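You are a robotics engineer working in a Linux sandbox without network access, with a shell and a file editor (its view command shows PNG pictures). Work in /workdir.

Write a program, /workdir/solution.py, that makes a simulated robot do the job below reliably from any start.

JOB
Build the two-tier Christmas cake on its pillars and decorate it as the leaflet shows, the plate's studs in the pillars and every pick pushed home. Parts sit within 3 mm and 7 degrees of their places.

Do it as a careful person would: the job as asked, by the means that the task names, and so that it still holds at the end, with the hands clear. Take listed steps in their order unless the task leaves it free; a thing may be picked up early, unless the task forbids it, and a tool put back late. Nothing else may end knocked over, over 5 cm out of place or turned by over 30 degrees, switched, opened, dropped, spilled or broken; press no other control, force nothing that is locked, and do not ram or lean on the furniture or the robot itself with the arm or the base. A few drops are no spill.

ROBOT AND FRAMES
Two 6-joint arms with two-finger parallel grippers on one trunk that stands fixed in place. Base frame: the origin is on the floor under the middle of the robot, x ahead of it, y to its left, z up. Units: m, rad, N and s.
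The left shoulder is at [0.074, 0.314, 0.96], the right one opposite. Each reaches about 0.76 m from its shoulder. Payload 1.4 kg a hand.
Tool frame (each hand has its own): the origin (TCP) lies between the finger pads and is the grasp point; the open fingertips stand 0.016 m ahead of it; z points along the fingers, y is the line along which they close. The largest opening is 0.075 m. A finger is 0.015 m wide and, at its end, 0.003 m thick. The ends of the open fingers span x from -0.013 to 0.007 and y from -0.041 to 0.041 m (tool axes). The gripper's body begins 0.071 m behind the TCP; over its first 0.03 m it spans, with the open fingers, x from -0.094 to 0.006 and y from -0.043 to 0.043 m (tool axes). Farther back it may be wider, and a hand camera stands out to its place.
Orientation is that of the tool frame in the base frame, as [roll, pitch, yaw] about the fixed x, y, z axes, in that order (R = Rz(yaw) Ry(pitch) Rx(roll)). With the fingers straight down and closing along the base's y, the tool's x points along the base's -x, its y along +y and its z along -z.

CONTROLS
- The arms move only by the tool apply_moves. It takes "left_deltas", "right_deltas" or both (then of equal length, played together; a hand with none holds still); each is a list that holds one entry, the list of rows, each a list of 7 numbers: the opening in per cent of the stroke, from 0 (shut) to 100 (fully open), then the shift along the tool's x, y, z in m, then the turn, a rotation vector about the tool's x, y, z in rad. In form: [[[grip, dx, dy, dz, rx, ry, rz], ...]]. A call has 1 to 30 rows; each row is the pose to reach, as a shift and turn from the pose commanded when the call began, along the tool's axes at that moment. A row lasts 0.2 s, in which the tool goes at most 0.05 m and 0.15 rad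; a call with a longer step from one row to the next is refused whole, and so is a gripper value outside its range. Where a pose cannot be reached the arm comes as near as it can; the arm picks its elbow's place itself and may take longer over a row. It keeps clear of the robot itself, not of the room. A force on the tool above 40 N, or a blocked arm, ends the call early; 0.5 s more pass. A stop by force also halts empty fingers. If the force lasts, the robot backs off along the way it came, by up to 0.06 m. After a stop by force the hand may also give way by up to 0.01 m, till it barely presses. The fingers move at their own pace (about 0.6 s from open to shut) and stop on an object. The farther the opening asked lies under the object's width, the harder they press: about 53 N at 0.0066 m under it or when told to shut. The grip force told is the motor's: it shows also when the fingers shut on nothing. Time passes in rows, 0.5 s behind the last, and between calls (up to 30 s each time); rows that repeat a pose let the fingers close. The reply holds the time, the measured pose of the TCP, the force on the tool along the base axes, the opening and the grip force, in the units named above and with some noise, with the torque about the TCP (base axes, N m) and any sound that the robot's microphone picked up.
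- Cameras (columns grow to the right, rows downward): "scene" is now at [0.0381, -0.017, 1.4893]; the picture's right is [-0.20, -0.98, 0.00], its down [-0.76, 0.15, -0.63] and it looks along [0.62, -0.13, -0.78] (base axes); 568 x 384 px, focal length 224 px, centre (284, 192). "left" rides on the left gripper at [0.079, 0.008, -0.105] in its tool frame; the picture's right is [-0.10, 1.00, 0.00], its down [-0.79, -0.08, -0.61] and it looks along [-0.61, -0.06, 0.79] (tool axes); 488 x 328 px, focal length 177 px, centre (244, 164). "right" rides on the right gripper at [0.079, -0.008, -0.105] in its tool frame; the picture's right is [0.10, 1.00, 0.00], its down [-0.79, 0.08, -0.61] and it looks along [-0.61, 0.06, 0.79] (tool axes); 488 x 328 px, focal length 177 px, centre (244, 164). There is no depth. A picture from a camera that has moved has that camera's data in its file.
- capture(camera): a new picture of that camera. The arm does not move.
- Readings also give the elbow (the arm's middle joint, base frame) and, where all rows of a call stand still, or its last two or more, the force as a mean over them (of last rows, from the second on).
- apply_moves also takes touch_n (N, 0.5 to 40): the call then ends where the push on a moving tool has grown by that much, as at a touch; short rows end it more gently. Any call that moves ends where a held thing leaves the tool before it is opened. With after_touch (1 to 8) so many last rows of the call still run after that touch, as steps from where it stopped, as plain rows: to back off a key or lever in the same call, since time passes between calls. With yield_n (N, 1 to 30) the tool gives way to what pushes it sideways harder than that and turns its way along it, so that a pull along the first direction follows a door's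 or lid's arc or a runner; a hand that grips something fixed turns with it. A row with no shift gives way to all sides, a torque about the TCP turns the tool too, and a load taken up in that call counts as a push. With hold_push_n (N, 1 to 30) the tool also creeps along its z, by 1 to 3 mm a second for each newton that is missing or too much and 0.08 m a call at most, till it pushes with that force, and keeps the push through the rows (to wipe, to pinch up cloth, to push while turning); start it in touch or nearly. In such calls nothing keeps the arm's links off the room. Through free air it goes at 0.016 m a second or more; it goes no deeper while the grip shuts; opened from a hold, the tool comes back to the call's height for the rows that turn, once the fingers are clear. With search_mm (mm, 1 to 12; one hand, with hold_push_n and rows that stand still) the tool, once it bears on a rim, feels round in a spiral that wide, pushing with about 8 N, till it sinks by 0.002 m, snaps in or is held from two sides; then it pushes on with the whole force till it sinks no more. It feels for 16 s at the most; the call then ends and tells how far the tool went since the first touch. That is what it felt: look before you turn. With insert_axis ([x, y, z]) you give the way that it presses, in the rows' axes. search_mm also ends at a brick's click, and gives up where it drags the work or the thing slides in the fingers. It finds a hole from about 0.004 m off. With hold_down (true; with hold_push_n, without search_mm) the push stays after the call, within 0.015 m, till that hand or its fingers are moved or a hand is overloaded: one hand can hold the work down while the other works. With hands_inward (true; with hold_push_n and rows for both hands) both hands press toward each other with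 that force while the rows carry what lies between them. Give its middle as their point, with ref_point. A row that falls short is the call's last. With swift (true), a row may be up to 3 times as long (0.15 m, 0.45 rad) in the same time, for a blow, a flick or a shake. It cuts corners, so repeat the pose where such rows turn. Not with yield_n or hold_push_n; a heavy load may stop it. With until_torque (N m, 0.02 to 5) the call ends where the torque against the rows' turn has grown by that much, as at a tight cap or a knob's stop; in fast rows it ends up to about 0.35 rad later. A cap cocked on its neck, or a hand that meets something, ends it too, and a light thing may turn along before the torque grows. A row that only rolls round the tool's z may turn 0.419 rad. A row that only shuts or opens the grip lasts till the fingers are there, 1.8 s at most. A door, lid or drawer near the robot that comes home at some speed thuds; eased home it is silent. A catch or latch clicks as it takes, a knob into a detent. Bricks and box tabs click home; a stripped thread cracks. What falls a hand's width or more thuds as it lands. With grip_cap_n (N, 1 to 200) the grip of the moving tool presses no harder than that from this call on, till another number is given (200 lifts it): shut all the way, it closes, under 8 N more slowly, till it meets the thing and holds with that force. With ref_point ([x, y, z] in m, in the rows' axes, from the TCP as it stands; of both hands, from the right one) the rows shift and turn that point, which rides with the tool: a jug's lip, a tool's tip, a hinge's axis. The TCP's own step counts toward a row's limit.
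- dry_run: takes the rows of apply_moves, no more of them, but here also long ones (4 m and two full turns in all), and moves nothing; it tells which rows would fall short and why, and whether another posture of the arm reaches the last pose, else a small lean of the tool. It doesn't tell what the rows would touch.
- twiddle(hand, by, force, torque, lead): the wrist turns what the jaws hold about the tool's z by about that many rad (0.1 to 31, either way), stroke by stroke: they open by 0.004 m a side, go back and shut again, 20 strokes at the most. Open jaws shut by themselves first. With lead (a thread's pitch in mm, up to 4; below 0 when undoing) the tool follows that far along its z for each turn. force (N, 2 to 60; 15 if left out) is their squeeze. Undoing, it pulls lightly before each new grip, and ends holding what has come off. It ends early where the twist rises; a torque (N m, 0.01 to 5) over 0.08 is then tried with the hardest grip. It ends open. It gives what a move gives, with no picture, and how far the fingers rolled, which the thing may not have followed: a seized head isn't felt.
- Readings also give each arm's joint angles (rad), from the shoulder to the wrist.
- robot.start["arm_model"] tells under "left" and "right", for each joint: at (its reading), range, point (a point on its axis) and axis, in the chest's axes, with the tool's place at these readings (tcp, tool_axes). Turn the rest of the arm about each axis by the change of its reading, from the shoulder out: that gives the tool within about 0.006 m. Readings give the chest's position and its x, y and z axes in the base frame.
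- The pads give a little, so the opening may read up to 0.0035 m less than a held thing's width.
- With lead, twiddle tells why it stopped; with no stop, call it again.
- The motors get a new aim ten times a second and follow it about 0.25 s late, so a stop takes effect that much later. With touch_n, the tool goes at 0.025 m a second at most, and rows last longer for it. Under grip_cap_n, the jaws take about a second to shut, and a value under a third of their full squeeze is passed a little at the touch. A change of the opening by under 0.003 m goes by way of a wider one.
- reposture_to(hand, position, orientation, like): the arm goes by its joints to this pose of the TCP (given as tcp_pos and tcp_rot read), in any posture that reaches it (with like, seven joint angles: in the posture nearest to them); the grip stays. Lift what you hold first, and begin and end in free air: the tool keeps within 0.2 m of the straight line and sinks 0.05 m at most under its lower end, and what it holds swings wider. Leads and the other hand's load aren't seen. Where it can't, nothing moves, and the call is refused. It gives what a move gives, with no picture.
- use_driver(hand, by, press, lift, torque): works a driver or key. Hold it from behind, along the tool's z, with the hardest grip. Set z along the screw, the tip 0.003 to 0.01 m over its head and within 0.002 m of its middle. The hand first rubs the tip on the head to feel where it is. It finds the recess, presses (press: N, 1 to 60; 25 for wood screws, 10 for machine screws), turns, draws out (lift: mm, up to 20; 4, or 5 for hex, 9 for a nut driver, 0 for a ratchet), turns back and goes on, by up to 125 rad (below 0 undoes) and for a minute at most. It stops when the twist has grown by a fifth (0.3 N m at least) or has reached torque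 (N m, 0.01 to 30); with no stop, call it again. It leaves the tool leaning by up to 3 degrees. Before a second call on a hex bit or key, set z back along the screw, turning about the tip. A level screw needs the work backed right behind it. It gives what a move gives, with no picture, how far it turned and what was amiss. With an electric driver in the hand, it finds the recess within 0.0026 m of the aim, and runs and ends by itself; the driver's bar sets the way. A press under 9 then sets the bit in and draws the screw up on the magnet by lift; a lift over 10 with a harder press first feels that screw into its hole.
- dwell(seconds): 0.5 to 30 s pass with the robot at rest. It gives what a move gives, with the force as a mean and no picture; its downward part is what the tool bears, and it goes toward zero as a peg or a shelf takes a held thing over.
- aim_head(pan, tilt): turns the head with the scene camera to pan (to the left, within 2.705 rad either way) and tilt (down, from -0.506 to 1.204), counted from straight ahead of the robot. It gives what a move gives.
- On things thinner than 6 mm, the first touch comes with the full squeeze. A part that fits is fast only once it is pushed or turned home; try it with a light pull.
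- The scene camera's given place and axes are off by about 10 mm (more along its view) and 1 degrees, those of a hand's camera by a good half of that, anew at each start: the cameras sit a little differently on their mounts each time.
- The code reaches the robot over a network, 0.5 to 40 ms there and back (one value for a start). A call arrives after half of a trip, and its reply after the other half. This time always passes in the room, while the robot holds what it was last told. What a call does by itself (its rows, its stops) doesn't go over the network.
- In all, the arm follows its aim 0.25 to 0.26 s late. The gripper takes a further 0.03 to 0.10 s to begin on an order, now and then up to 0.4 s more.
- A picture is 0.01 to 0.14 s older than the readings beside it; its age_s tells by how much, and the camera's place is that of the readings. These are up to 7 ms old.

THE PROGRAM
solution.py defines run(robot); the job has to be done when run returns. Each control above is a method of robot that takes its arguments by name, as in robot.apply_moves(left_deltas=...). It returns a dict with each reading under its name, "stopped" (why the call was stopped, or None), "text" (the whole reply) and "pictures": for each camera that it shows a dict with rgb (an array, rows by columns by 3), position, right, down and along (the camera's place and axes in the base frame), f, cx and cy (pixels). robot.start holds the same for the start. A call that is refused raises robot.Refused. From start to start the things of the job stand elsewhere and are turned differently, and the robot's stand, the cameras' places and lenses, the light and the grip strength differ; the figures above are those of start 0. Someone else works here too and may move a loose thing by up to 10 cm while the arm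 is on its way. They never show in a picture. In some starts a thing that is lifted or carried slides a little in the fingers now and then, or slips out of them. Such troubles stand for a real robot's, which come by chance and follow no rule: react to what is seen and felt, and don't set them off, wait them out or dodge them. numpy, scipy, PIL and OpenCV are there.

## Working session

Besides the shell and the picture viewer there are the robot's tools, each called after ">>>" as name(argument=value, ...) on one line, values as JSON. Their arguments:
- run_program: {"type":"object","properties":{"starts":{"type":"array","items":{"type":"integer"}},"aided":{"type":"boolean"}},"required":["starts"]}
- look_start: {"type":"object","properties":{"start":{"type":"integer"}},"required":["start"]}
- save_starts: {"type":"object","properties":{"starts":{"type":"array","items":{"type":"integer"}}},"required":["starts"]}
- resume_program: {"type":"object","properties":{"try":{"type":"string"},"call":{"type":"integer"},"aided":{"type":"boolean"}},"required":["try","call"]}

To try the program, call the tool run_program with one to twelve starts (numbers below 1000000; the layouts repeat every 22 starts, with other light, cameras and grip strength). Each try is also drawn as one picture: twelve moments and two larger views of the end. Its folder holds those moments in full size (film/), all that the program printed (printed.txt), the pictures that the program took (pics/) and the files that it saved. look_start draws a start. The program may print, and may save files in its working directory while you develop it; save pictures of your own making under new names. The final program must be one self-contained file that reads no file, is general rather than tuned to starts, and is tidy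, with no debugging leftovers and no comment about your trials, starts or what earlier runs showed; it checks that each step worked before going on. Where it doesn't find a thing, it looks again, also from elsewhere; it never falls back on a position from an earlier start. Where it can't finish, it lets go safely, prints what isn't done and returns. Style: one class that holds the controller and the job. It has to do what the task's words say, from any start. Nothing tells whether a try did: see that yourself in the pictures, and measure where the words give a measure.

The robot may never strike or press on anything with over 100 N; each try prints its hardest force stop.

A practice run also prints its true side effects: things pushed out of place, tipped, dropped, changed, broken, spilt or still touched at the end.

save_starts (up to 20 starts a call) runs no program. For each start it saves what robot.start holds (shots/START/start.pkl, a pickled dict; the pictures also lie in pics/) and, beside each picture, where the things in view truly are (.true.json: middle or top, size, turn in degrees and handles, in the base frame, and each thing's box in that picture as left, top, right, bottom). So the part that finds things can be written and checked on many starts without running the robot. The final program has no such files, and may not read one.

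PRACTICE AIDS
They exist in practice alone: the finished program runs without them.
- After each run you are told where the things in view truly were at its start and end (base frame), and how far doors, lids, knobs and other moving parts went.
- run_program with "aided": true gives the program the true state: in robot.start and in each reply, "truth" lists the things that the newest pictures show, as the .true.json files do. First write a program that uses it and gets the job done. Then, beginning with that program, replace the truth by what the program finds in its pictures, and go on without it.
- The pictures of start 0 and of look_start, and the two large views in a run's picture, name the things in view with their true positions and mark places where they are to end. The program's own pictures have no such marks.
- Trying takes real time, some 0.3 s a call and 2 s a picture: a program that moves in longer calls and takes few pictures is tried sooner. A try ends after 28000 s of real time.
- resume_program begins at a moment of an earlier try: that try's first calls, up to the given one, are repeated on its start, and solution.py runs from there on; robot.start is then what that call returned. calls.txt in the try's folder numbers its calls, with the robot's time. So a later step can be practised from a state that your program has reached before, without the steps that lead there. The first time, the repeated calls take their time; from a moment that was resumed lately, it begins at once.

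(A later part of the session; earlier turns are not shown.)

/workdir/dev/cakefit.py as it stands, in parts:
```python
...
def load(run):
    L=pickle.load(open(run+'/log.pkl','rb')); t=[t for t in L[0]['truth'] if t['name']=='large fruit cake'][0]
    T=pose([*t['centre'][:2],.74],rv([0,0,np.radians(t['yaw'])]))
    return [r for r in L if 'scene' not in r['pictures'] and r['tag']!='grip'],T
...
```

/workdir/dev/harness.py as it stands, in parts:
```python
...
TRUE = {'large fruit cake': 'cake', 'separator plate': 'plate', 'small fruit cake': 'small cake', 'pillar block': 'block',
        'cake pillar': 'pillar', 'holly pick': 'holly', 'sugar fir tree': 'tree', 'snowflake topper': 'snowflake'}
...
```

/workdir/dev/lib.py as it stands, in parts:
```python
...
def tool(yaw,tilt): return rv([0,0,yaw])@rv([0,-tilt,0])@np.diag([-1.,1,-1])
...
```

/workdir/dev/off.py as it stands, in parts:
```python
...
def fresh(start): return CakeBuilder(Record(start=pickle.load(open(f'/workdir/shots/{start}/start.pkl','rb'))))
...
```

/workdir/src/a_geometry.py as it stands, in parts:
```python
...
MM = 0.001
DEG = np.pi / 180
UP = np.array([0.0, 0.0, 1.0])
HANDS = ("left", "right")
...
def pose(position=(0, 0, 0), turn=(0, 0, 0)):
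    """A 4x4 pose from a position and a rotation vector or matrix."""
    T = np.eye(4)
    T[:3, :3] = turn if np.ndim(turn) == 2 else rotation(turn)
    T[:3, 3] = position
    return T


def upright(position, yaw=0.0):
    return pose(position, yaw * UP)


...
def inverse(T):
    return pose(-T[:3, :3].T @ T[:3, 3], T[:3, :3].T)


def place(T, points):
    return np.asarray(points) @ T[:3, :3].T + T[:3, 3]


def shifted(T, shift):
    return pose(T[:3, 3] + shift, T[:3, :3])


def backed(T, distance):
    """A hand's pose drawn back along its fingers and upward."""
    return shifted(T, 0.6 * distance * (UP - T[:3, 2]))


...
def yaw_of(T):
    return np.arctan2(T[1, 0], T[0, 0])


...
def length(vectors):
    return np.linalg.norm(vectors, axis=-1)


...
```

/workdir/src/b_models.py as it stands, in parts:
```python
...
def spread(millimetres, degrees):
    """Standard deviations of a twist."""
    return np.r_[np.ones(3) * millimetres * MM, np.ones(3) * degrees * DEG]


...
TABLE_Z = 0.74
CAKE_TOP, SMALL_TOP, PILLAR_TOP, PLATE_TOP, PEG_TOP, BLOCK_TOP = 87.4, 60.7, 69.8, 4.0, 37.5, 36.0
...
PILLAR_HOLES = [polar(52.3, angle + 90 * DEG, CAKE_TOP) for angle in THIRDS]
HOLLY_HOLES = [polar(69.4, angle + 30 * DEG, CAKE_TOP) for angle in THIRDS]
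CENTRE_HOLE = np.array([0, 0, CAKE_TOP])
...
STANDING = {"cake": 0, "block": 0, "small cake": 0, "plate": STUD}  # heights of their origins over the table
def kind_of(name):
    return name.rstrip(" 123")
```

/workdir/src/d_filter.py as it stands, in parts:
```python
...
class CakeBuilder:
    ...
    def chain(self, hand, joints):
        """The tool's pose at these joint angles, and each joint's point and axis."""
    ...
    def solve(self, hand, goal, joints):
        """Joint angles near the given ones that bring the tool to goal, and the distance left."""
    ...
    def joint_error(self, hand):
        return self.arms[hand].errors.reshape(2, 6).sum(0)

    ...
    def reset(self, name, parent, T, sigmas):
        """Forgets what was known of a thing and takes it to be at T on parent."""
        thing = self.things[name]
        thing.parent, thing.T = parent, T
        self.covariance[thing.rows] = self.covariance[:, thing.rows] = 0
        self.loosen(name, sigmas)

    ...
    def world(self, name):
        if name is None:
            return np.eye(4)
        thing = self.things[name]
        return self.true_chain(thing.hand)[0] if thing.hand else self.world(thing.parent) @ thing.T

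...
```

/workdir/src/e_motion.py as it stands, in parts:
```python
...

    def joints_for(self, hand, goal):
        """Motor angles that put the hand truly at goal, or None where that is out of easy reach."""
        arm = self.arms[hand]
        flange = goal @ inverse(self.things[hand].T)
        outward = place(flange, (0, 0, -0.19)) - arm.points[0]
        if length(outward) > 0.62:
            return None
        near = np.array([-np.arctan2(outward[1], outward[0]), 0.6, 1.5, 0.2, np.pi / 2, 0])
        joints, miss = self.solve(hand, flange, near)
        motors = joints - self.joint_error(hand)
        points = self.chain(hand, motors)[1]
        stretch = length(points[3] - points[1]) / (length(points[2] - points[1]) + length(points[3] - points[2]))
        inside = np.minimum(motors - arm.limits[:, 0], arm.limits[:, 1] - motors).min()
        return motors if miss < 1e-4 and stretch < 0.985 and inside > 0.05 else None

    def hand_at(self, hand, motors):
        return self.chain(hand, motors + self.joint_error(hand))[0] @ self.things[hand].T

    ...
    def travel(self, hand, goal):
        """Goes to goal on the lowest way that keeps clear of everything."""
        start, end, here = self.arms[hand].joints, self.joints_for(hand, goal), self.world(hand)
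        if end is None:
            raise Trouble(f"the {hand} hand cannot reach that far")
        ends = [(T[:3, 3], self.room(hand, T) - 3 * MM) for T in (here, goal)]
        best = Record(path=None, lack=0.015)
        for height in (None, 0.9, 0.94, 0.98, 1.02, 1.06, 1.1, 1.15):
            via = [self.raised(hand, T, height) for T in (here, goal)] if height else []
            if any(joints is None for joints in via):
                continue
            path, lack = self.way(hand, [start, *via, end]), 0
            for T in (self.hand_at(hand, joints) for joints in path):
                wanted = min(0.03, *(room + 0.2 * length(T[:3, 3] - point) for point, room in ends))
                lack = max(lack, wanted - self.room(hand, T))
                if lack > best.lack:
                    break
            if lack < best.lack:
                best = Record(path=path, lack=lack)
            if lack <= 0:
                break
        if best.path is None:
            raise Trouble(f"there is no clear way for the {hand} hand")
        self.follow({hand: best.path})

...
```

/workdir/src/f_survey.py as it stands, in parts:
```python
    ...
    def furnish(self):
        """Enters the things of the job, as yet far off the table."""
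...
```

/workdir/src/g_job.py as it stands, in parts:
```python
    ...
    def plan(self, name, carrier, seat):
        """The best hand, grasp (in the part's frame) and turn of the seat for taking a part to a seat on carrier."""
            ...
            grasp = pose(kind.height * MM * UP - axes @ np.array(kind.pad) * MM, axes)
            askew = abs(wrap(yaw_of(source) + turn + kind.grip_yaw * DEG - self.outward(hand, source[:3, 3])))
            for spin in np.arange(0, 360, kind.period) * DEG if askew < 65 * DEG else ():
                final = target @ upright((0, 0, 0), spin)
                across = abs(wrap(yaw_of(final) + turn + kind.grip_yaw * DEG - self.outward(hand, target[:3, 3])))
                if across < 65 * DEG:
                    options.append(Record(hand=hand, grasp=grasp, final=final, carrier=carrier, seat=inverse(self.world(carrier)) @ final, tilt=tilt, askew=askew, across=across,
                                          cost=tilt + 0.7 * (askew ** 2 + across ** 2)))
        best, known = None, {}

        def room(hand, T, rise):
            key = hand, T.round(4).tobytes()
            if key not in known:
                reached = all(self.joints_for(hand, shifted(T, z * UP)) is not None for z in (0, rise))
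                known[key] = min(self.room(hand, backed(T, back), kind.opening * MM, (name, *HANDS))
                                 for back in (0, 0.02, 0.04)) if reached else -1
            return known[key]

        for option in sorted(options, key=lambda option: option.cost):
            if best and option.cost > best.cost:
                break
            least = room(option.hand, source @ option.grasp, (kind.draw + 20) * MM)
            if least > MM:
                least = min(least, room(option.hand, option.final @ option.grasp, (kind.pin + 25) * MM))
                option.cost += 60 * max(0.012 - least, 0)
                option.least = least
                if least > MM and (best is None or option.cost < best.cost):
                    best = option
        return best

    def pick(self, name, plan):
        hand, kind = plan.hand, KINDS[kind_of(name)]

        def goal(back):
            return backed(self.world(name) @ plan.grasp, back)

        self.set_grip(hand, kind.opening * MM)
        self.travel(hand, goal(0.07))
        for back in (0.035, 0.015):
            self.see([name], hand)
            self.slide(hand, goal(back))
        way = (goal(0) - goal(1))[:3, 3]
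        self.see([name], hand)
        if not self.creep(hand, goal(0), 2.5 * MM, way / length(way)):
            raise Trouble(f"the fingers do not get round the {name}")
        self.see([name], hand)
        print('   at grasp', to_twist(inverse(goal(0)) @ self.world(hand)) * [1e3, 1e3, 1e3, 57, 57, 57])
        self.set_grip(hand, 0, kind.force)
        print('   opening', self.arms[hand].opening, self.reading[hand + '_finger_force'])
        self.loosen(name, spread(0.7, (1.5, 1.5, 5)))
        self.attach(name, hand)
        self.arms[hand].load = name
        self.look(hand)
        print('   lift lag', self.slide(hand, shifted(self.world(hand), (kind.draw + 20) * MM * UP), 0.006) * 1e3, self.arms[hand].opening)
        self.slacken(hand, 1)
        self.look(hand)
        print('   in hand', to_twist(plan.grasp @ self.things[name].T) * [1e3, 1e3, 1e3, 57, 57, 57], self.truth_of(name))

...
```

```bash
cd /workdir && ls runs | tail -12; ls runs/029_start5 | head -30; cat /tmp/t2.py; cat dev/show.py dev/mont.py; cat shots/0/pics/000_scene.true.json | head -c 3500
```

```text
020_start8
021_start5
022_start5
023_start5
024_start5
025_start5
026_start5
027_start5
028_start5
029_start2
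029_start5
029_start6
calls.txt
film
film.png
fits.txt
o000.jpg
o001.jpg
o002.jpg
o003.jpg
o004.jpg
o005.jpg
o006.jpg
o007.jpg
o008.jpg
o009.jpg
o010.jpg
o011.jpg
o012.jpg
o013.jpg
o014.jpg
o015.jpg
o016.jpg
o017.jpg
o018.jpg
o019.jpg
o020.jpg
o021.jpg
o022.jpg
o023.jpg
o024.jpg
o025.jpg
def run(robot):
    b = Dev(robot); b.verbose = False
    n = 'small cake'
    def tru():
        for c in ('right', 'left', 'scene'):
            b.robot.capture(camera=c); t = [t for t in b.robot.truth if t['name'] == 'small fruit cake']
            if t: return np.array(t[0]['centre']), t[0]['tilt']
    def sync():
        b.reset(n, None, pose([*tru()[0][:2], TABLE_Z]), spread((1, 1, .3), (.2, .2, .1)))
    try:
        b.cheat()
        goal = np.array([.42, -.2, TABLE_Z])
        c = b.world(n)[:3, 3]; d = c - goal; yaw = np.arctan2(d[1], d[0])
        def hook(c, out, up, tilt):
            axes = hand_axes(yaw, tilt * DEG)
            return pose(c + polar(.0415 + out, yaw, .059 + up) - axes @ [.007, 0, -.012], axes)
        b.set_grip('right', .05)
        b.travel('right', hook(c, .008, .04, 42)); sync(); b.look('right')
        c = b.world(n)[:3, 3]; d = c - goal; yaw = np.arctan2(d[1], d[0]); b.slide('right', hook(c, .008, .04, 45))
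        c = b.world(n)[:3, 3]
        b.slide('right', hook(c, .008, 0, 42)); b.look('right')
        for share, tilt in ((.3, 33), (.6, 20), (1, 10)):
            p = c + share * (goal - c); b.arms['right'].push = polar(-2, yaw)
            print('lag', b.slide('right', hook(p, 0, 0, tilt), .015) * 1e3, b.reading['right_force'], b.felt('right'), p * 1e3, tru()[0] * 1e3, tru()[1])
        b.arms['right'].push = np.zeros(3); b.arms['right'].bias[3] = 0
        b.slide('right', hook(goal, .012, 0, 10)); b.slide('right', hook(goal, .012, .05, 10))
        sync(); b.look('right')
        def both(C, gap, force, weight=0, learn=.7):
            tr = {}
            for h, side in zip(HANDS, (1, -1)):
                b.arms[h].push = C[:3, :3] @ [0, -side * force, weight / 2]
                tr[h] = (b.world(h), C @ shifted(grasp[h], [0, side * gap, 0]))
            steps = {h: max(length((A - B)[:3, 3]), .3 * length(rotation_vector(inverse(A) @ B))) + 1e-6 for h, (A, B) in tr.items()}
            count = int(max(steps.values()) / .015) + .5
            b.follow({h: b.track(h, between(*tr[h], steps[h] / count)) for h in HANDS}, learn * np.array([1, 1, 1, force == 0, force == 0, force == 0]))
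            t = tru(); print('---', b.reading['time'], C[:3, 3] * 1e3, gap, force, t[0] * 1e3, t[1])
            for h in HANDS: print('   ', h, (tr[h][1] - b.world(h))[:3, 3] * 1e3, b.reading[h + '_force'], b.felt(h))
        for mode in ('back', 'cradle'):
            for h in HANDS: b.set_grip(h, 0.002 if mode == 'back' else .066)
            C = upright(b.world(n)[:3, 3], -22 * DEG); grasp = {}
            for h, side in zip(HANDS, (1, -1)):
                if mode == 'back':
                    axes = rotation([0, -52 * DEG, 0]) @ hand_axes(0, 0) @ rotation([side * 11 * DEG, 0, 0])
                    if axes[1, 2] * side > 0: axes = rotation([0, -52 * DEG, 0]) @ hand_axes(0, 0) @ rotation([-side * 11 * DEG, 0, 0])
                    grasp[h] = pose([0, side * .045, .034] - axes @ [0, -side * .0062, 0], axes)
                else:
                    axes = hand_axes(-side * 65 * DEG, 55 * DEG)
                    grasp[h] = pose(polar(-.036, -side * 65 * DEG, .036) - axes @ [-.004, 0, .016], axes)
                print(h, axes[:, 2] * 10, b.joints_for(h, C @ grasp[h]))
            for h, side in (('right', -1), ('left', 1)):
                b.travel(h, C @ shifted(grasp[h], [0, side * .02, .08])); b.look(h)
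            C = upright(b.world(n)[:3, 3], -22 * DEG)
            both(C, .018, 0); both(C, .01, 0); both(C, 0, 6, learn=0)
            both(shifted(C, .025 * UP), 0, 6, 3)
            for i in range(4):
                r = robot.dwell(seconds=2); t = tru(); print('dwell', r['time'], t[0] * 1e3, t[1], r['left_force'], r['right_force'])
            b.robot.capture(camera='left')
            both(shifted(C, .012 * UP), 0, 6, 0, 0); both(shifted(C, .012 * UP), .02, 0, 0, 0); both(shifted(C, .09 * UP), .03, 0); sync()
    finally:
        b.save()
"""show.py run 'idx list' cols half [raw]: crops about the hand's TCP"""
exec(open('/workdir/dev/off.py').read())
run=sys.argv[1]; S=pickle.load(open(f'/workdir/runs/{run}/states.pkl','rb')); ims=[]; half=int(sys.argv[4]); mode=sys.argv[5] if len(sys.argv)>5 else 'o'
name=sys.argv[6] if len(sys.argv)>6 else None
for i in eval(sys.argv[2]):
    b,v,t=restore(S,i)
    o=cv2.imread(f'/workdir/runs/{run}/o{i:03d}.jpg'); raw=cv2.resize((255*(v.image/255)**.8)[...,::-1].astype('u1'),None,fx=3,fy=3,interpolation=cv2.INTER_CUBIC)
    u=np.array([244,164.]) if v.camera!='scene camera' else np.array([284,192.])
    if name: u=pixels(v,(inverse(b.world(v.camera))@b.world(name))[:3,3])
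    if v.camera!='scene camera': raw=raw[::-1,::-1]; u=np.array([488,328])-u
    for m in mode:
        im=o if m=='o' else raw
        if half: 
            im=cv2.getRectSubPix(np.ascontiguousarray(im),(half*6,half*6),tuple(map(float,u*3))); im=cv2.resize(im,(380,380),interpolation=cv2.INTER_CUBIC)
        else: im=cv2.resize(im,None,fx=.45,fy=.45,interpolation=cv2.INTER_AREA)
        im=np.ascontiguousarray(im); cv2.putText(im,str(i),(5,20),0,.7,(0,255,255),2); ims.append(im)
mont(ims,int(sys.argv[3]))
import pickle,cv2,numpy as np,sys
def mont(ims,cols,path='/tmp/z.png',fx=1):
    ims=[cv2.resize(np.ascontiguousarray(i),None,fx=fx,fy=fx,interpolation=cv2.INTER_CUBIC) for i in ims]
    H=max(i.shape[0] for i in ims);W=max(i.shape[1] for i in ims)
    out=np.zeros((H*((len(ims)+cols-1)//cols),W*cols,3),np.uint8)
    for k,i in enumerate(ims): out[k//cols*H:k//cols*H+i.shape[0],k%cols*W:k%cols*W+i.shape[1]]=i
    cv2.imwrite(path,out)
if __name__=='__main__':
    L=pickle.load(open(sys.argv[1]+'/log.pkl','rb'))
    idx=eval(sys.argv[2]); cols=int(sys.argv[3]); fx=float(sys.argv[4])
    ims=[]
    for i in idx:
        c,p=list(L[i]['pictures'].items())[0]
        ims.append(p['rgb'][::-1,::-1,::-1] if c!='scene' else p['rgb'][...,::-1])
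    mont(ims,cols,sys.argv[5] if len(sys.argv)>5 else '/tmp/z.png',fx)
{"time_s": 0.0, "things": [{"name": "large fruit cake", "centre": [0.57, 0.027, 0.783], "size": [0.23, 0.23, 0.087], "yaw": -101.0, "tilt": 0, "foot_top_z": [0.74, 0.827], "box": [223, 185, 267, 236]}, {"name": "cake pillar", "centre": [0.521, 0.359, 0.817], "size": [0.022, 0.022, 0.144], "yaw": -79.0, "tilt": 0, "foot_top_z": [0.745, 0.889], "box": [143, 211, 164, 233]}, {"name": "holly pick", "centre": [0.377, 0.327, 0.773], "size": [0.033, 0.032, 0.034], "yaw": -79.0, "tilt": 0, "foot_top_z": [0.756, 0.79], "box": [159, 263, 170, 273]}, {"name": "cake pillar", "centre": [0.532, 0.3, 0.817], "size": [0.022, 0.022, 0.144], "yaw": -79.0, "tilt": 0, "foot_top_z": [0.745, 0.889], "box": [162, 206, 180, 227]}, {"name": "holly pick", "centre": [0.387, 0.27, 0.773], "size": [0.033, 0.032, 0.034], "yaw": -39.0, "tilt": 0, "foot_top_z": [0.756, 0.79], "box": [179, 257, 189, 267]}, {"name": "cake pillar", "centre": [0.543, 0.241, 0.817], "size": [0.022, 0.022, 0.144], "yaw": -79.0, "tilt": 0, "foot_top_z": [0.745, 0.889], "box": [181, 200, 197, 222]}, {"name": "holly pick", "centre": [0.396, 0.212, 0.773], "size": [0.033, 0.032, 0.034], "yaw": 1.0, "tilt": 0, "foot_top_z": [0.756, 0.79], "box": [196, 250, 206, 259]}, {"name": "sugar fir tree", "centre": [0.446, 0.315, 0.792], "size": [0.032, 0.032, 0.072], "yaw": -79.0, "tilt": 0, "foot_top_z": [0.756, 0.828], "box": [165, 241, 176, 252]}, {"name": "separator plate", "centre": [0.474, -0.34, 0.763], "size": [0.136, 0.136, 0.047], "yaw": -71.0, "tilt": 0, "foot_top_z": [0.74, 0.787], "box": [329, 207, 364, 230]}, {"name": "small fruit cake", "centre": [0.585, -0.183, 0.77], "size": [0.1, 0.1, 0.06], "yaw": -85.0, "tilt": 0, "foot_top_z": [0.74, 0.8], "box": [294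, 196, 314, 209]}, {"name": "snowflake topper", "centre": [0.459, 0.246, 0.789], "size": [0.036, 0.012, 0.067], "yaw": -79.0, "tilt": 0, "foot_top_z": [0.756, 0.823], "box": [183, 233, 196, 242]}, {"name": "pillar block", "centre": [0.463, 0.288, 0.758], "size": [0.18, 0.21, 0.036], "yaw": -79.0, "tilt": 0, "foot_top_z": [0.74, 0.776], "box": [153, 211, 213, 283]}]}
```

View /workdir/start0/pics/000_scene.png

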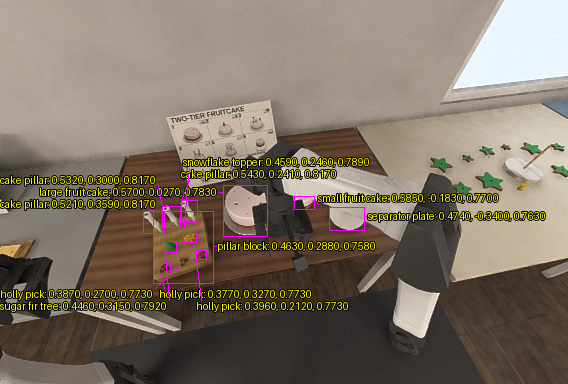

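```bash
cd /workdir && for s in 5 6 2; do echo == $s; cut -c1-230 runs/029_start$s/printed.txt | tail -42; done; tail -3 runs/029_start5/calls.txt
```

```text
== 5
holly 1 left tilt 45 askew 5 across 1 room 3.4 92.6
  #21  #22  #23  #24   at grasp [-1.0 -0.3 0.3 0.0 0.1 -0.1]
   opening 0.0186 13.6
  #25   lift lag [-0.2 -0.0 1.1] 0.0186
  #26   in hand [0.2 -2.1 -1.2 -2.3 -0.1 0.4] true [0.431, 0.305, 0.812] tilt 0 yaw -85.0 | est 0.4329 0.2977 0.8131 lean 1.3 yaw -85
  #27  #28  #29  #30  #31  #32  #33   tip [0.6 0.6 8.1] seat [0.7 0.6 28.1] lean [0.2 0.2 -0.9] [0.9, -0.8, 0.6] true [0.617, -0.009, 0.852] tilt 2 yaw -119.0 | est 0.6163 -0.0170 0.8524 lean 0.4 yaw -119
  #34  #35   tip [0.5 0.5 -3.4] seat [0.5 0.4 16.6] lean [0.4 0.2 -0.7] [-0.4, 1.3, 1.2] true [0.617, -0.009, 0.841] tilt 2 yaw -119.0 | est 0.6162 -0.0171 0.8410 lean 0.6 yaw -119
   in True
  #36  #37   tip [0.2 -0.1 -19.4] seat [0.3 -0.2 0.6] lean [0.4 0.2 -0.7] [-1.7, 0.4, 1.8] true [0.617, -0.009, 0.825] tilt 3 yaw -119.0 | est 0.6160 -0.0166 0.8249 lean 0.6 yaw -119
  #38  #39   tip [0.5 -0.1 -19.8] seat [0.5 0.1 0.2] lean [-0.5 0.1 -1.6] [4.1, -1.4, -0.1] true [0.617, -0.009, 0.824] tilt 0 yaw -119.0 | est 0.6158 -0.0167 0.8247 lean 0.4 yaw -120
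holly 3 left tilt 25 askew 12 across 1 room 3.7 175.6
  #40  #41  #42  #43   at grasp [-0.5 -0.2 -0.5 -0.1 0.2 -0.3]
   opening 0.0186 10.4
  #44   lift lag [3.9 -0.7 2.9] 0.0186
  #45   in hand [-3.5 -0.8 -1.8 -1.9 1.4 25.3] true [0.432, 0.19, 0.81] tilt 2 yaw 22.0 | est 0.4368 0.1833 0.8096 lean 1.9 yaw 19
  #46  #47  #48  #49  #50  #51  #52   tip [-0.5 -0.9 4.8] seat [-0.7 -0.7 24.8] lean [-0.8 -0.7 -0.2] [3.3, -1.0, 1.0] true [0.498, -0.03, 0.849] tilt 1 yaw -36.0 | est 0.4988 -0.0390 0.8493 lean 1.2 yaw -39
  #53  #54   tip [0.8 -0.7 -6.9] seat [0.3 -0.4 13.1] lean [-0.9 -1.6 -0.2] [5.8, -4.0, -0.3] true [0.499, -0.03, 0.837] tilt 1 yaw -36.0 | est 0.5000 -0.0395 0.8376 lean 1.8 yaw -39
   in True
  #55  #56   tip [1.4 -1.0 -19.8] seat [0.5 -0.6 0.1] lean [-1.1 -2.7 -0.1] [4.3, -3.2, 1.3] true [0.499, -0.03, 0.823] tilt 0 yaw -36.0 | est 0.5003 -0.0398 0.8233 lean 2.9 yaw -38
  #57  #58   tip [1.0 -0.9 -19.6] seat [0.3 -0.3 0.3] lean [-1.7 -1.8 0.3] [4.4, -3.0, 0.5] true [0.499, -0.03, 0.824] tilt 0 yaw -36.0 | est 0.5005 -0.0396 0.8246 lean 2.5 yaw -38
holly 2 right tilt 45 askew 11 across 4 room 3.4 246.8
  #59  #60  #61  #62   at grasp [1.6 -0.7 0.5 0.3 0.0 0.3]
   opening 0.0186 13.2
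  #63   lift lag [-1.0 -1.0 2.7] 0.0186
  #64   in hand [0.0 -4.4 1.8 -0.7 -0.1 2.0] true [0.434, 0.246, 0.806] tilt 0 yaw -43.0 | est 0.4405 0.2419 0.8067 lean 0.7 yaw -44
  #65Traceback (most recent call last):
  File "<frozen runpy>", line 203, in _run_module_as_main
  File "<frozen runpy>", line 88, in _run_code
  File "solution.py", line 1222, in run
    while seats: b.fit_part(kind, 'cake', seats)
                 ~~~~~~~~~~^^^^^^^^^^^^^^^^^^^^^
  File "solution.py", line 1134, in fit_part
    self.insert(name, plan)
    ~~~~~~~~~~~^^^^^^^^^^^^
  File "solution.py", line 1083, in insert
    self.travel(hand, goal(kind.pin + 25))
    ~~~~~~~~~~~^^^^^^^^^^^^^^^^^^^^^^^^^^^
  File "solution.py", line 916, in travel
    raise Trouble(f"there is no clear way for the {hand} hand")
<run_path>.Trouble: there is no clear way for the right hand
== 6
edge 0.34800000000000014
tree left tilt 45 askew 0 across 4 room 5.7 8.1
  #0  #1  #2  #3  #4   at grasp [0.4 0.3 -0.4 -0.5 0.4 -0.8]
   opening 0.026 14.9
  #5   lift lag [1.1 -0.2 2.3] 0.026
  #6   in hand [-0.0 -1.9 -0.5 -0.2 0.2 -3.4] true [0.539, 0.224, 0.829] tilt 0 yaw -99.0 | est 0.5396 0.2261 0.8290 lean 0.4 yaw -102
  #7Traceback (most recent call last):
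  File "<frozen runpy>", line 203, in _run_module_as_main
  File "<frozen runpy>", line 88, in _run_code
  File "solution.py", line 1222, in run
    while seats: b.fit_part(kind, 'cake', seats)
                 ~~~~~~~~~~^^^^^^^^^^^^^^^^^^^^^
  File "solution.py", line 1134, in fit_part
    self.insert(name, plan)
    ~~~~~~~~~~~^^^^^^^^^^^^
  File "solution.py", line 1083, in insert
    self.travel(hand, goal(kind.pin + 25))
    ~~~~~~~~~~~^^^^^^^^^^^^^^^^^^^^^^^^^^^
  File "solution.py", line 898, in travel
    raise Trouble(f"the {hand} hand cannot reach that far")
<run_path>.Trouble: the left hand cannot reach that far
== 2
edge 0.35600000000000015
tree left tilt 45 askew 0 across 1 room 5.7 8.6
  #0  #1  #2  #3  #4   at grasp [1.0 -0.4 -0.4 -0.7 0.4 -0.0]
   opening 0.0273 11.1
  #5   lift lag [0.3 -0.8 2.9] 0.0273
  #6   in hand [0.1 0.0 -0.1 -0.3 -0.7 -0.8] true [0.546, 0.293, 0.828] tilt 0 yaw -111.0 | est 0.5736 0.2962 0.8279 lean 0.6 yaw -115
  #7  #8  #9Traceback (most recent call last):
  File "<frozen runpy>", line 203, in _run_module_as_main
  File "<frozen runpy>", line 88, in _run_code
  File "solution.py", line 1222, in run
    while seats: b.fit_part(kind, 'cake', seats)
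                 ~~~~~~~~~~^^^^^^^^^^^^^^^^^^^^^
  File "solution.py", line 1134, in fit_part
    self.insert(name, plan)
    ~~~~~~~~~~~^^^^^^^^^^^^
  File "solution.py", line 1087, in insert
    self.slide(hand, goal(kind.pin + 14))
    ~~~~~~~~~~^^^^^^^^^^^^^^^^^^^^^^^^^^^
  File "solution.py", line 839, in slide
    self.follow({hand: self.track(hand, between(self.world(hand), goal, step))}, learn)
                       ~~~~~~~~~~^^^^^^^^^^^^^^^^^^^^^^^^^^^^^^^^^^^^^^^^^^^^^
  File "solution.py", line 833, in track
    raise Trouble(f"the {hand} hand cannot reach that far")
<run_path>.Trouble: the left hand cannot reach that far
200 282.6 s capture
201 287.2 s apply_moves
202 287.2 s capture
```

```bash
cd /workdir && python3 - <<'E'
import json
for s in range(20):
    T=json.load(open(f'shots/{s}/pics/000_scene.true.json'))['things']
    d={t['name']:t for t in T}
    print(s,' | '.join('%s %.3f %.3f %4.0f'%(n.split()[0][:5],*d[n]['centre'][:2],d[n]['yaw']) if n in d else n+' ?' for n in ('large fruit cake','pillar block','separator plate','small fruit cake')))
E
```

```text
0 large 0.570 0.027 -101 | pilla 0.463 0.288  -79 | separ 0.474 -0.340  -71 | small 0.585 -0.183  -85
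1 large 0.556 -0.041  -65 | pilla 0.517 0.257  -77 | separ 0.472 -0.405  -70 | small 0.633 -0.276  -95
2 large 0.598 -0.034  -73 | pilla 0.547 0.261 -111 | separ 0.466 -0.339  -94 | small 0.717 -0.264  -73
3 large 0.551 -0.042 -107 | pilla 0.512 0.249 -109 | separ 0.488 -0.303 -106 | small 0.671 -0.292 -128
4 large 0.539 -0.044  -70 | pilla 0.537 0.243  -87 | separ 0.541 -0.447 -102 | small 0.679 -0.271 -102
5 large 0.564 -0.054 -108 | pilla 0.512 0.258  -85 | separ 0.463 -0.410  -98 | small 0.627 -0.300  -74
6 large 0.617 -0.050  -87 | pillar block ? | separ 0.483 -0.381 -127 | small 0.660 -0.263  -72
7 large 0.538 -0.015  -97 | pilla 0.528 0.252  -90 | separ 0.478 -0.338  -85 | small 0.679 -0.235  -55
8 large 0.568 -0.075  -85 | pillar block ? | separ 0.470 -0.360 -107 | small 0.632 -0.303  -74
9 large 0.575 -0.053  -89 | pillar block ? | separ 0.531 -0.439 -121 | small 0.664 -0.270  -79
10 large 0.577 0.008 -103 | pilla 0.515 0.269 -100 | separ 0.477 -0.314  -91 | small 0.640 -0.240  -78
11 large 0.543 -0.044  -97 | pilla 0.540 0.246  -62 | separ 0.525 -0.454 -108 | small 0.674 -0.285  -89
12 large 0.618 -0.038  -98 | pillar block ? | separ 0.519 -0.444  -92 | small 0.603 -0.243  -87
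13 large 0.627 0.015 -112 | pilla 0.508 0.289  -90 | separ 0.476 -0.385  -55 | small 0.661 -0.222  -98
14 large 0.541 -0.016  -95 | pilla 0.540 0.269 -116 | separ 0.526 -0.436 -103 | small 0.476 -0.247 -121
15 large 0.550 -0.026 -102 | pilla 0.547 0.231  -89 | separ 0.528 -0.431  -91 | small 0.693 -0.277 -116
16 large 0.541 -0.041  -78 | pilla 0.533 0.242  -93 | separ 0.473 -0.371  -79 | small 0.698 -0.271 -109
17 large 0.596 -0.071  -83 | pillar block ? | separ 0.542 -0.444  -88 | small 0.647 -0.292  -81
18 large 0.594 -0.033  -99 | pilla 0.512 0.251 -108 | separ 0.528 -0.443  -76 | small 0.650 -0.253  -93
19 large 0.555 -0.025 -102 | pillar block ? | separ 0.521 -0.290 -108 | small 0.698 -0.244  -60
```

```bash
cd /workdir && ls runs/*start6 runs/*start8 runs/*start17 runs/*start19 -d; ls runs/029_start6 | grep -v '^o0'; python3 - <<'E'
import json,glob
for s in (6,8,9,12,17,19):
    for f in glob.glob(f'shots/{s}/pics/*.true.json'):
        for t in json.load(open(f))['things']:
            if 'block' in t['name'] or 'tree' in t['name'] or 'snow' in t['name']: print(s,f[-20:],t['name'],t['centre'],t['yaw'])
E
```

```text
runs/020_start17
runs/020_start19
runs/020_start6
runs/020_start8
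runs/029_start6
calls.txt
film
film.png
fits.txt
pics
printed.txt
solution.py
states.pkl
6 /000_scene.true.json sugar fir tree [0.541, 0.224, 0.792] -99.0
6 /000_scene.true.json snowflake topper [0.53, 0.155, 0.789] -99.0
6 /000_right.true.json sugar fir tree [0.541, 0.224, 0.792] -99.0
6 /000_right.true.json snowflake topper [0.53, 0.155, 0.789] -99.0
6 s/000_left.true.json sugar fir tree [0.541, 0.224, 0.792] -99.0
6 s/000_left.true.json snowflake topper [0.53, 0.155, 0.789] -99.0
8 /000_scene.true.json sugar fir tree [0.549, 0.284, 0.792] -97.0
8 /000_scene.true.json snowflake topper [0.54, 0.214, 0.789] -97.0
8 /000_right.true.json sugar fir tree [0.549, 0.284, 0.792] -97.0
8 /000_right.true.json snowflake topper [0.54, 0.214, 0.789] -97.0
8 s/000_left.true.json sugar fir tree [0.549, 0.284, 0.792] -97.0
8 s/000_left.true.json snowflake topper [0.54, 0.214, 0.789] -97.0
9 /000_scene.true.json sugar fir tree [0.556, 0.256, 0.792] -102.0
9 /000_scene.true.json snowflake topper [0.542, 0.187, 0.789] -102.0
9 /000_right.true.json sugar fir tree [0.556, 0.256, 0.792] -102.0
9 /000_right.true.json snowflake topper [0.542, 0.187, 0.789] -102.0
9 s/000_left.true.json sugar fir tree [0.556, 0.256, 0.792] -102.0
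9 s/000_left.true.json snowflake topper [0.542, 0.187, 0.789] -102.0
12 /000_scene.true.json sugar fir tree [0.559, 0.285, 0.792] -106.0
12 /000_scene.true.json snowflake topper [0.539, 0.218, 0.789] -106.0
12 /000_right.true.json sugar fir tree [0.559, 0.285, 0.792] -106.0
12 /000_right.true.json snowflake topper [0.539, 0.218, 0.789] -106.0
12 s/000_left.true.json sugar fir tree [0.559, 0.285, 0.792] -106.0
12 s/000_left.true.json snowflake topper [0.539, 0.218, 0.789] -106.0
17 /000_scene.true.json sugar fir tree [0.538, 0.226, 0.792] -92.0
17 /000_scene.true.json snowflake topper [0.536, 0.156, 0.789] -92.0
17 /000_right.true.json sugar fir tree [0.538, 0.226, 0.792] -92.0
17 /000_right.true.json snowflake topper [0.536, 0.156, 0.789] -92.0
17 s/000_left.true.json sugar fir tree [0.538, 0.226, 0.792] -92.0
17 s/000_left.true.json snowflake topper [0.536, 0.156, 0.789] -92.0
19 /000_scene.true.json sugar fir tree [0.526, 0.286, 0.792] -103.0
19 /000_scene.true.json snowflake topper [0.511, 0.217, 0.789] -103.0
19 /000_right.true.json sugar fir tree [0.526, 0.286, 0.792] -103.0
19 /000_right.true.json snowflake topper [0.511, 0.217, 0.789] -103.0
19 s/000_left.true.json sugar fir tree [0.526, 0.286, 0.792] -103.0
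19 s/000_left.true.json snowflake topper [0.511, 0.217, 0.789] -103.0
```

>>> save_starts(starts=[20,21])

```text
shots/20: start.pkl, pics/000_scene.true.json, pics/000_right.true.json, pics/000_left.true.json
shots/21: start.pkl, pics/000_scene.true.json, pics/000_right.true.json, pics/000_left.true.json
```

```bash
cd /workdir && cat >> dev/off.py <<'E'
def layout(start):
    d={}
    for f in glob.glob(f'/workdir/shots/{start}/pics/*.true.json'):
        for t in json.load(open(f))['things']: d[TRUE[t['name']]]=t
    L={n:upright([*d[n]['centre'][:2],TABLE_Z+STANDING[n]*MM],d[n]['yaw']*DEG) for n in STANDING if n in d}
    if 'block' not in L: L['block']=upright([*d['tree']['centre'][:2],TABLE_Z],d['tree']['yaw']*DEG)@pose((.03,.0116,0))
    return L
def ideal(start):
    b=fresh(start); b.furnish()
    for n,T in layout(start).items(): b.reset(n,None,T,spread(1,1))
    return b
E
python3 - <<'E'
exec(open('/workdir/dev/off.py').read())
for s in (20,21):
    print(s,{n:(np.round(T[:2,3]*1e3),round(yaw_of(T)/DEG)) for n,T in layout(s).items()})
b=ideal(6); a=b.arms['left']; print(a.points*1e3, a.limits*57.3)
p=a.points; print(length(p[2]-p[1]),length(p[3]-p[2]), a.tool[:3,3]*1e3)
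E
```

```text
20 {'cake': (array([617.0, -16.0]), -94), 'block': (array([532.0, 263.0]), -120), 'small cake': (array([532.0, -236.0]), -124), 'plate': (array([564.0, -409.0]), -91)}
21 {'cake': (array([601.0, -55.0]), -80), 'block': (array([522.0, 232.0]), -112), 'small cake': (array([687.0, -287.0]), -73), 'plate': (array([531.0, -418.0]), -88)}
[[60.0 300.1 919.2]
 [76.0 312.1 960.1]
 [92.0 324.3 1223.3]
 [293.1 476.4 1229.2]
 [324.8 500.4 1155.3]
 [293.3 476.8 1119.9]] [[-148.0 173.0]
 [-88.0 118.0]
 [2.0 175.0]
 [-88.0 88.0]
 [2.0 178.0]
 [-118.0 118.0]]
0.26396795260031103 0.25221108223073785 [249.3 477.0 988.9]
```

```bash
cd /workdir && python3 - <<'E'
import re
p='src/e_motion.py'; s=open(p).read()
old=s[s.index('    def joints_for'):s.index('    def hand_at')]
new='''    def reach(self, hand, goal):
        """Motor angles that put the hand truly at goal, and how much farther the arm could stretch there."""
        arm = self.arms[hand]
        flange = goal @ inverse(self.things[hand].T)
        outward = place(flange, (0, 0, -0.19)) - arm.points[0]
        if length(outward) > 0.62:
            return None, -1.0
        near = np.array([-np.arctan2(outward[1], outward[0]), 0.6, 1.5, 0.2, np.pi / 2, 0])
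        joints, miss = self.solve(hand, flange, near)
        motors = joints - self.joint_error(hand)
        _, shoulder, elbow, wrist, *_ = self.chain(hand, motors)[1]
        if miss > 1e-4 or np.minimum(motors - arm.limits[:, 0], arm.limits[:, 1] - motors).min() < 0.05:
            return None, -1.0
        return motors, length(elbow - shoulder) + length(wrist - elbow) - length(wrist - shoulder)

    def joints_for(self, hand, goal, spare=8 * MM):
        motors, left = self.reach(hand, goal)
        return motors if left > spare else None

'''
s=s.replace(old,new)
s=s.replace("self.joints_for(hand, goal), self.world(hand)","self.joints_for(hand, goal, 2 * MM), self.world(hand)")
open(p,'w').write(s)
p='src/g_job.py'; s=open(p).read()
old=s[s.index('        best, known = None, {}'):s.index('    def pick')]
new='''        best, known = None, {}

        def hardship(hand, T, rise):
            key = hand, T.round(4).tobytes()
            if key not in known:
                spare = min(self.reach(hand, shifted(T, z * UP))[1] for z in (0, rise))
                room = -1 if spare < 4 * MM else min(self.room(hand, backed(T, back), kind.opening * MM, (name, *HANDS))
                                                     for back in (0, 0.02, 0.04))
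                known[key] = (np.inf if room < MM else 40 * max(0.01 - room, 0) + 40 * max(0.02 - spare, 0)), room, spare
            return known[key]

        for option in sorted(options, key=lambda option: option.cost):
            if best and option.cost > best.cost:
                break
            option.a = hardship(option.hand, source @ option.grasp, (kind.draw + 15) * MM)
            option.cost += option.a[0]
            if option.cost < (best.cost if best else np.inf):
                option.b = hardship(option.hand, option.final @ option.grasp, (kind.pin + 20) * MM)
                option.cost += option.b[0]
                if option.cost < (best.cost if best else np.inf):
                    best = option
        return best

'''
s=s.replace(old,new)
open(p,'w').write(s)
E
cat > /tmp/plans.py <<'E'
exec(open('/workdir/dev/off.py').read())
for s in eval(sys.argv[1]):
    b=ideal(s); out=[]; t0=time.time()
    for kind,carrier,holes in (('tree','cake',[CENTRE_HOLE]),('holly','cake',HOLLY_HOLES),('pillar','cake',PILLAR_HOLES),('plate','cake',[(CAKE_TOP+PILLAR_TOP)*UP]),('snowflake','small cake',[SMALL_TOP*UP])):
        seats=[pose(h*MM) for h in holes]
        if kind=='snowflake': b.reset('small cake','plate',pose(PLATE_TOP*MM*UP),spread(1,1))
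        while seats:
            names=[n for n,t in b.things.items() if kind_of(n)==kind and t.parent!=carrier]
            plans=[]
            for seat in seats:
                o=[(b.plan(n,carrier,seat),n) for n in names]; o=[x for x in o if x[0]]
                plans.append(min(o,key=lambda x:x[0].cost) if o else (None,names[0]))
            i=int(np.argmax([p.cost if p else 99 for p,_ in plans])); p,n=plans[i]
            out.append('%s:NONE'%n if p is None else '%s%s%.0f(%.0f,%.0f|%.0f,%.0f)'%(n[:2],p.hand[0].upper(),p.tilt/DEG,p.a[1]*1e3,p.b[1]*1e3,min(p.a[2]*1e3,99),min(99,p.b[2]*1e3)))
            b.reset(n,carrier,p.seat if p else seats[i],spread(1,1)); del seats[i]
    print(s,' '.join(out),'%.0fs'%(time.time()-t0),flush=True)
E
(timeout 560 python3 /tmp/plans.py '[6,17,13,12,20,2]' > /tmp/p1.txt 2>&1 &  timeout 560 python3 /tmp/plans.py '[21,8,9,18,0,5]' > /tmp/p2.txt 2>&1; wait); cat /tmp/p1.txt /tmp/p2.txt
```

```text
6 trL55(7,7|99,36) hoR45(3,3|20,37) hoL50(3,3|99,29) hoL40(3,3|99,38) piR65(23,11|30,46) piL60(21,22|99,23) piL50(40,26|94,34) plR45(21,20|99,23) snL65(13,13|99,28) 63s
17 trL50(6,6|99,24) hoR45(3,3|30,59) hoL45(3,3|99,22) hoL40(3,3|99,39) piR65(22,11|17,70) piL60(16,18|99,23) piL45(40,29|80,21) plR40(21,28|99,23) snL65(13,13|99,34) 58s
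13 trL45(6,6|99,21) hoL55(4,4|99,36) hoL55(4,4|99,25) hoL30(4,4|99,30) piL65(22,8|99,19) piL50(40,20|99,31) piL50(40,20|99,38) plR55(16,18|99,26) snL60(12,12|99,30) 55s
12 trL50(6,6|99,24) hoL50(3,3|99,20) hoL65(4,3|99,20) hoL35(4,4|99,29) piL70(18,2|99,21) piL55(40,22|99,19) piL50(40,23|78,33) plR50(22,20|99,26) snL65(13,13|99,33) 54s
20 trL50(6,6|99,35) hoL50(3,3|99,34) hoR50(3,3|32,55) hoL30(4,4|99,18) piR65(28,13|29,35) piL55(23,22|99,28) piL45(40,23|79,25) plR50(22,20|99,20) snL60(12,12|99,25) 54s
2 trL45(6,6|99,23) hoR50(3,3|36,55) hoL40(3,3|99,27) hoL35(4,4|99,29) piL60(10,12|99,19) piL60(24,19|99,35) piL40(40,34|65,18) plR45(21,28|99,31) snL60(12,12|99,32) 43s
21 trL50(6,6|99,29) hoR45(3,3|54,19) hoR65(4,4|23,99) hoL35(4,4|99,21) piR60(26,19|29,41) piL60(24,19|99,26) piL45(40,29|91,26) plR45(21,28|99,34) snL60(12,12|99,19) 59s
8 trL45(6,6|99,25) hoR45(3,3|19,88) hoL40(3,3|99,20) hoL35(4,4|99,37) piL65(22,12|99,34) piL55(40,19|99,23) piL40(40,30|51,18) plR35(21,24|99,31) snL60(12,12|99,33) 50s
9 trL45(6,6|99,31) hoR40(3,3|18,58) hoL40(3,3|99,20) hoL30(4,4|99,26) piL60(16,16|99,20) piL55(20,22|99,35) piL40(40,26|46,22) plR40(21,20|99,38) snL55(11,11|99,19) 46s
18 trL45(6,6|99,27) hoL45(3,3|99,21) hoL60(4,2|99,27) hoL30(4,4|99,29) piL65(17,11|99,28) piL50(40,22|99,21) piL45(40,23|99,33) plR45(21,18|99,23) snL60(12,12|99,35) 51s
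0 trL35(5,5|99,35) hoL45(3,3|99,32) hoL35(4,4|99,21) hoL20(4,4|99,36) piL55(15,22|99,37) piL40(40,20|99,30) piL35(40,22|99,33) plR45(21,18|99,22) snL50(10,10|99,39) 43s
5 trL40(5,5|99,20) hoR50(3,3|29,99) hoL45(3,3|99,28) hoL25(4,4|99,23) piL60(16,19|99,21) piL50(40,20|99,38) piL40(40,21|84,21) plR35(21,21|99,24) snL55(11,11|99,27) 45s
```

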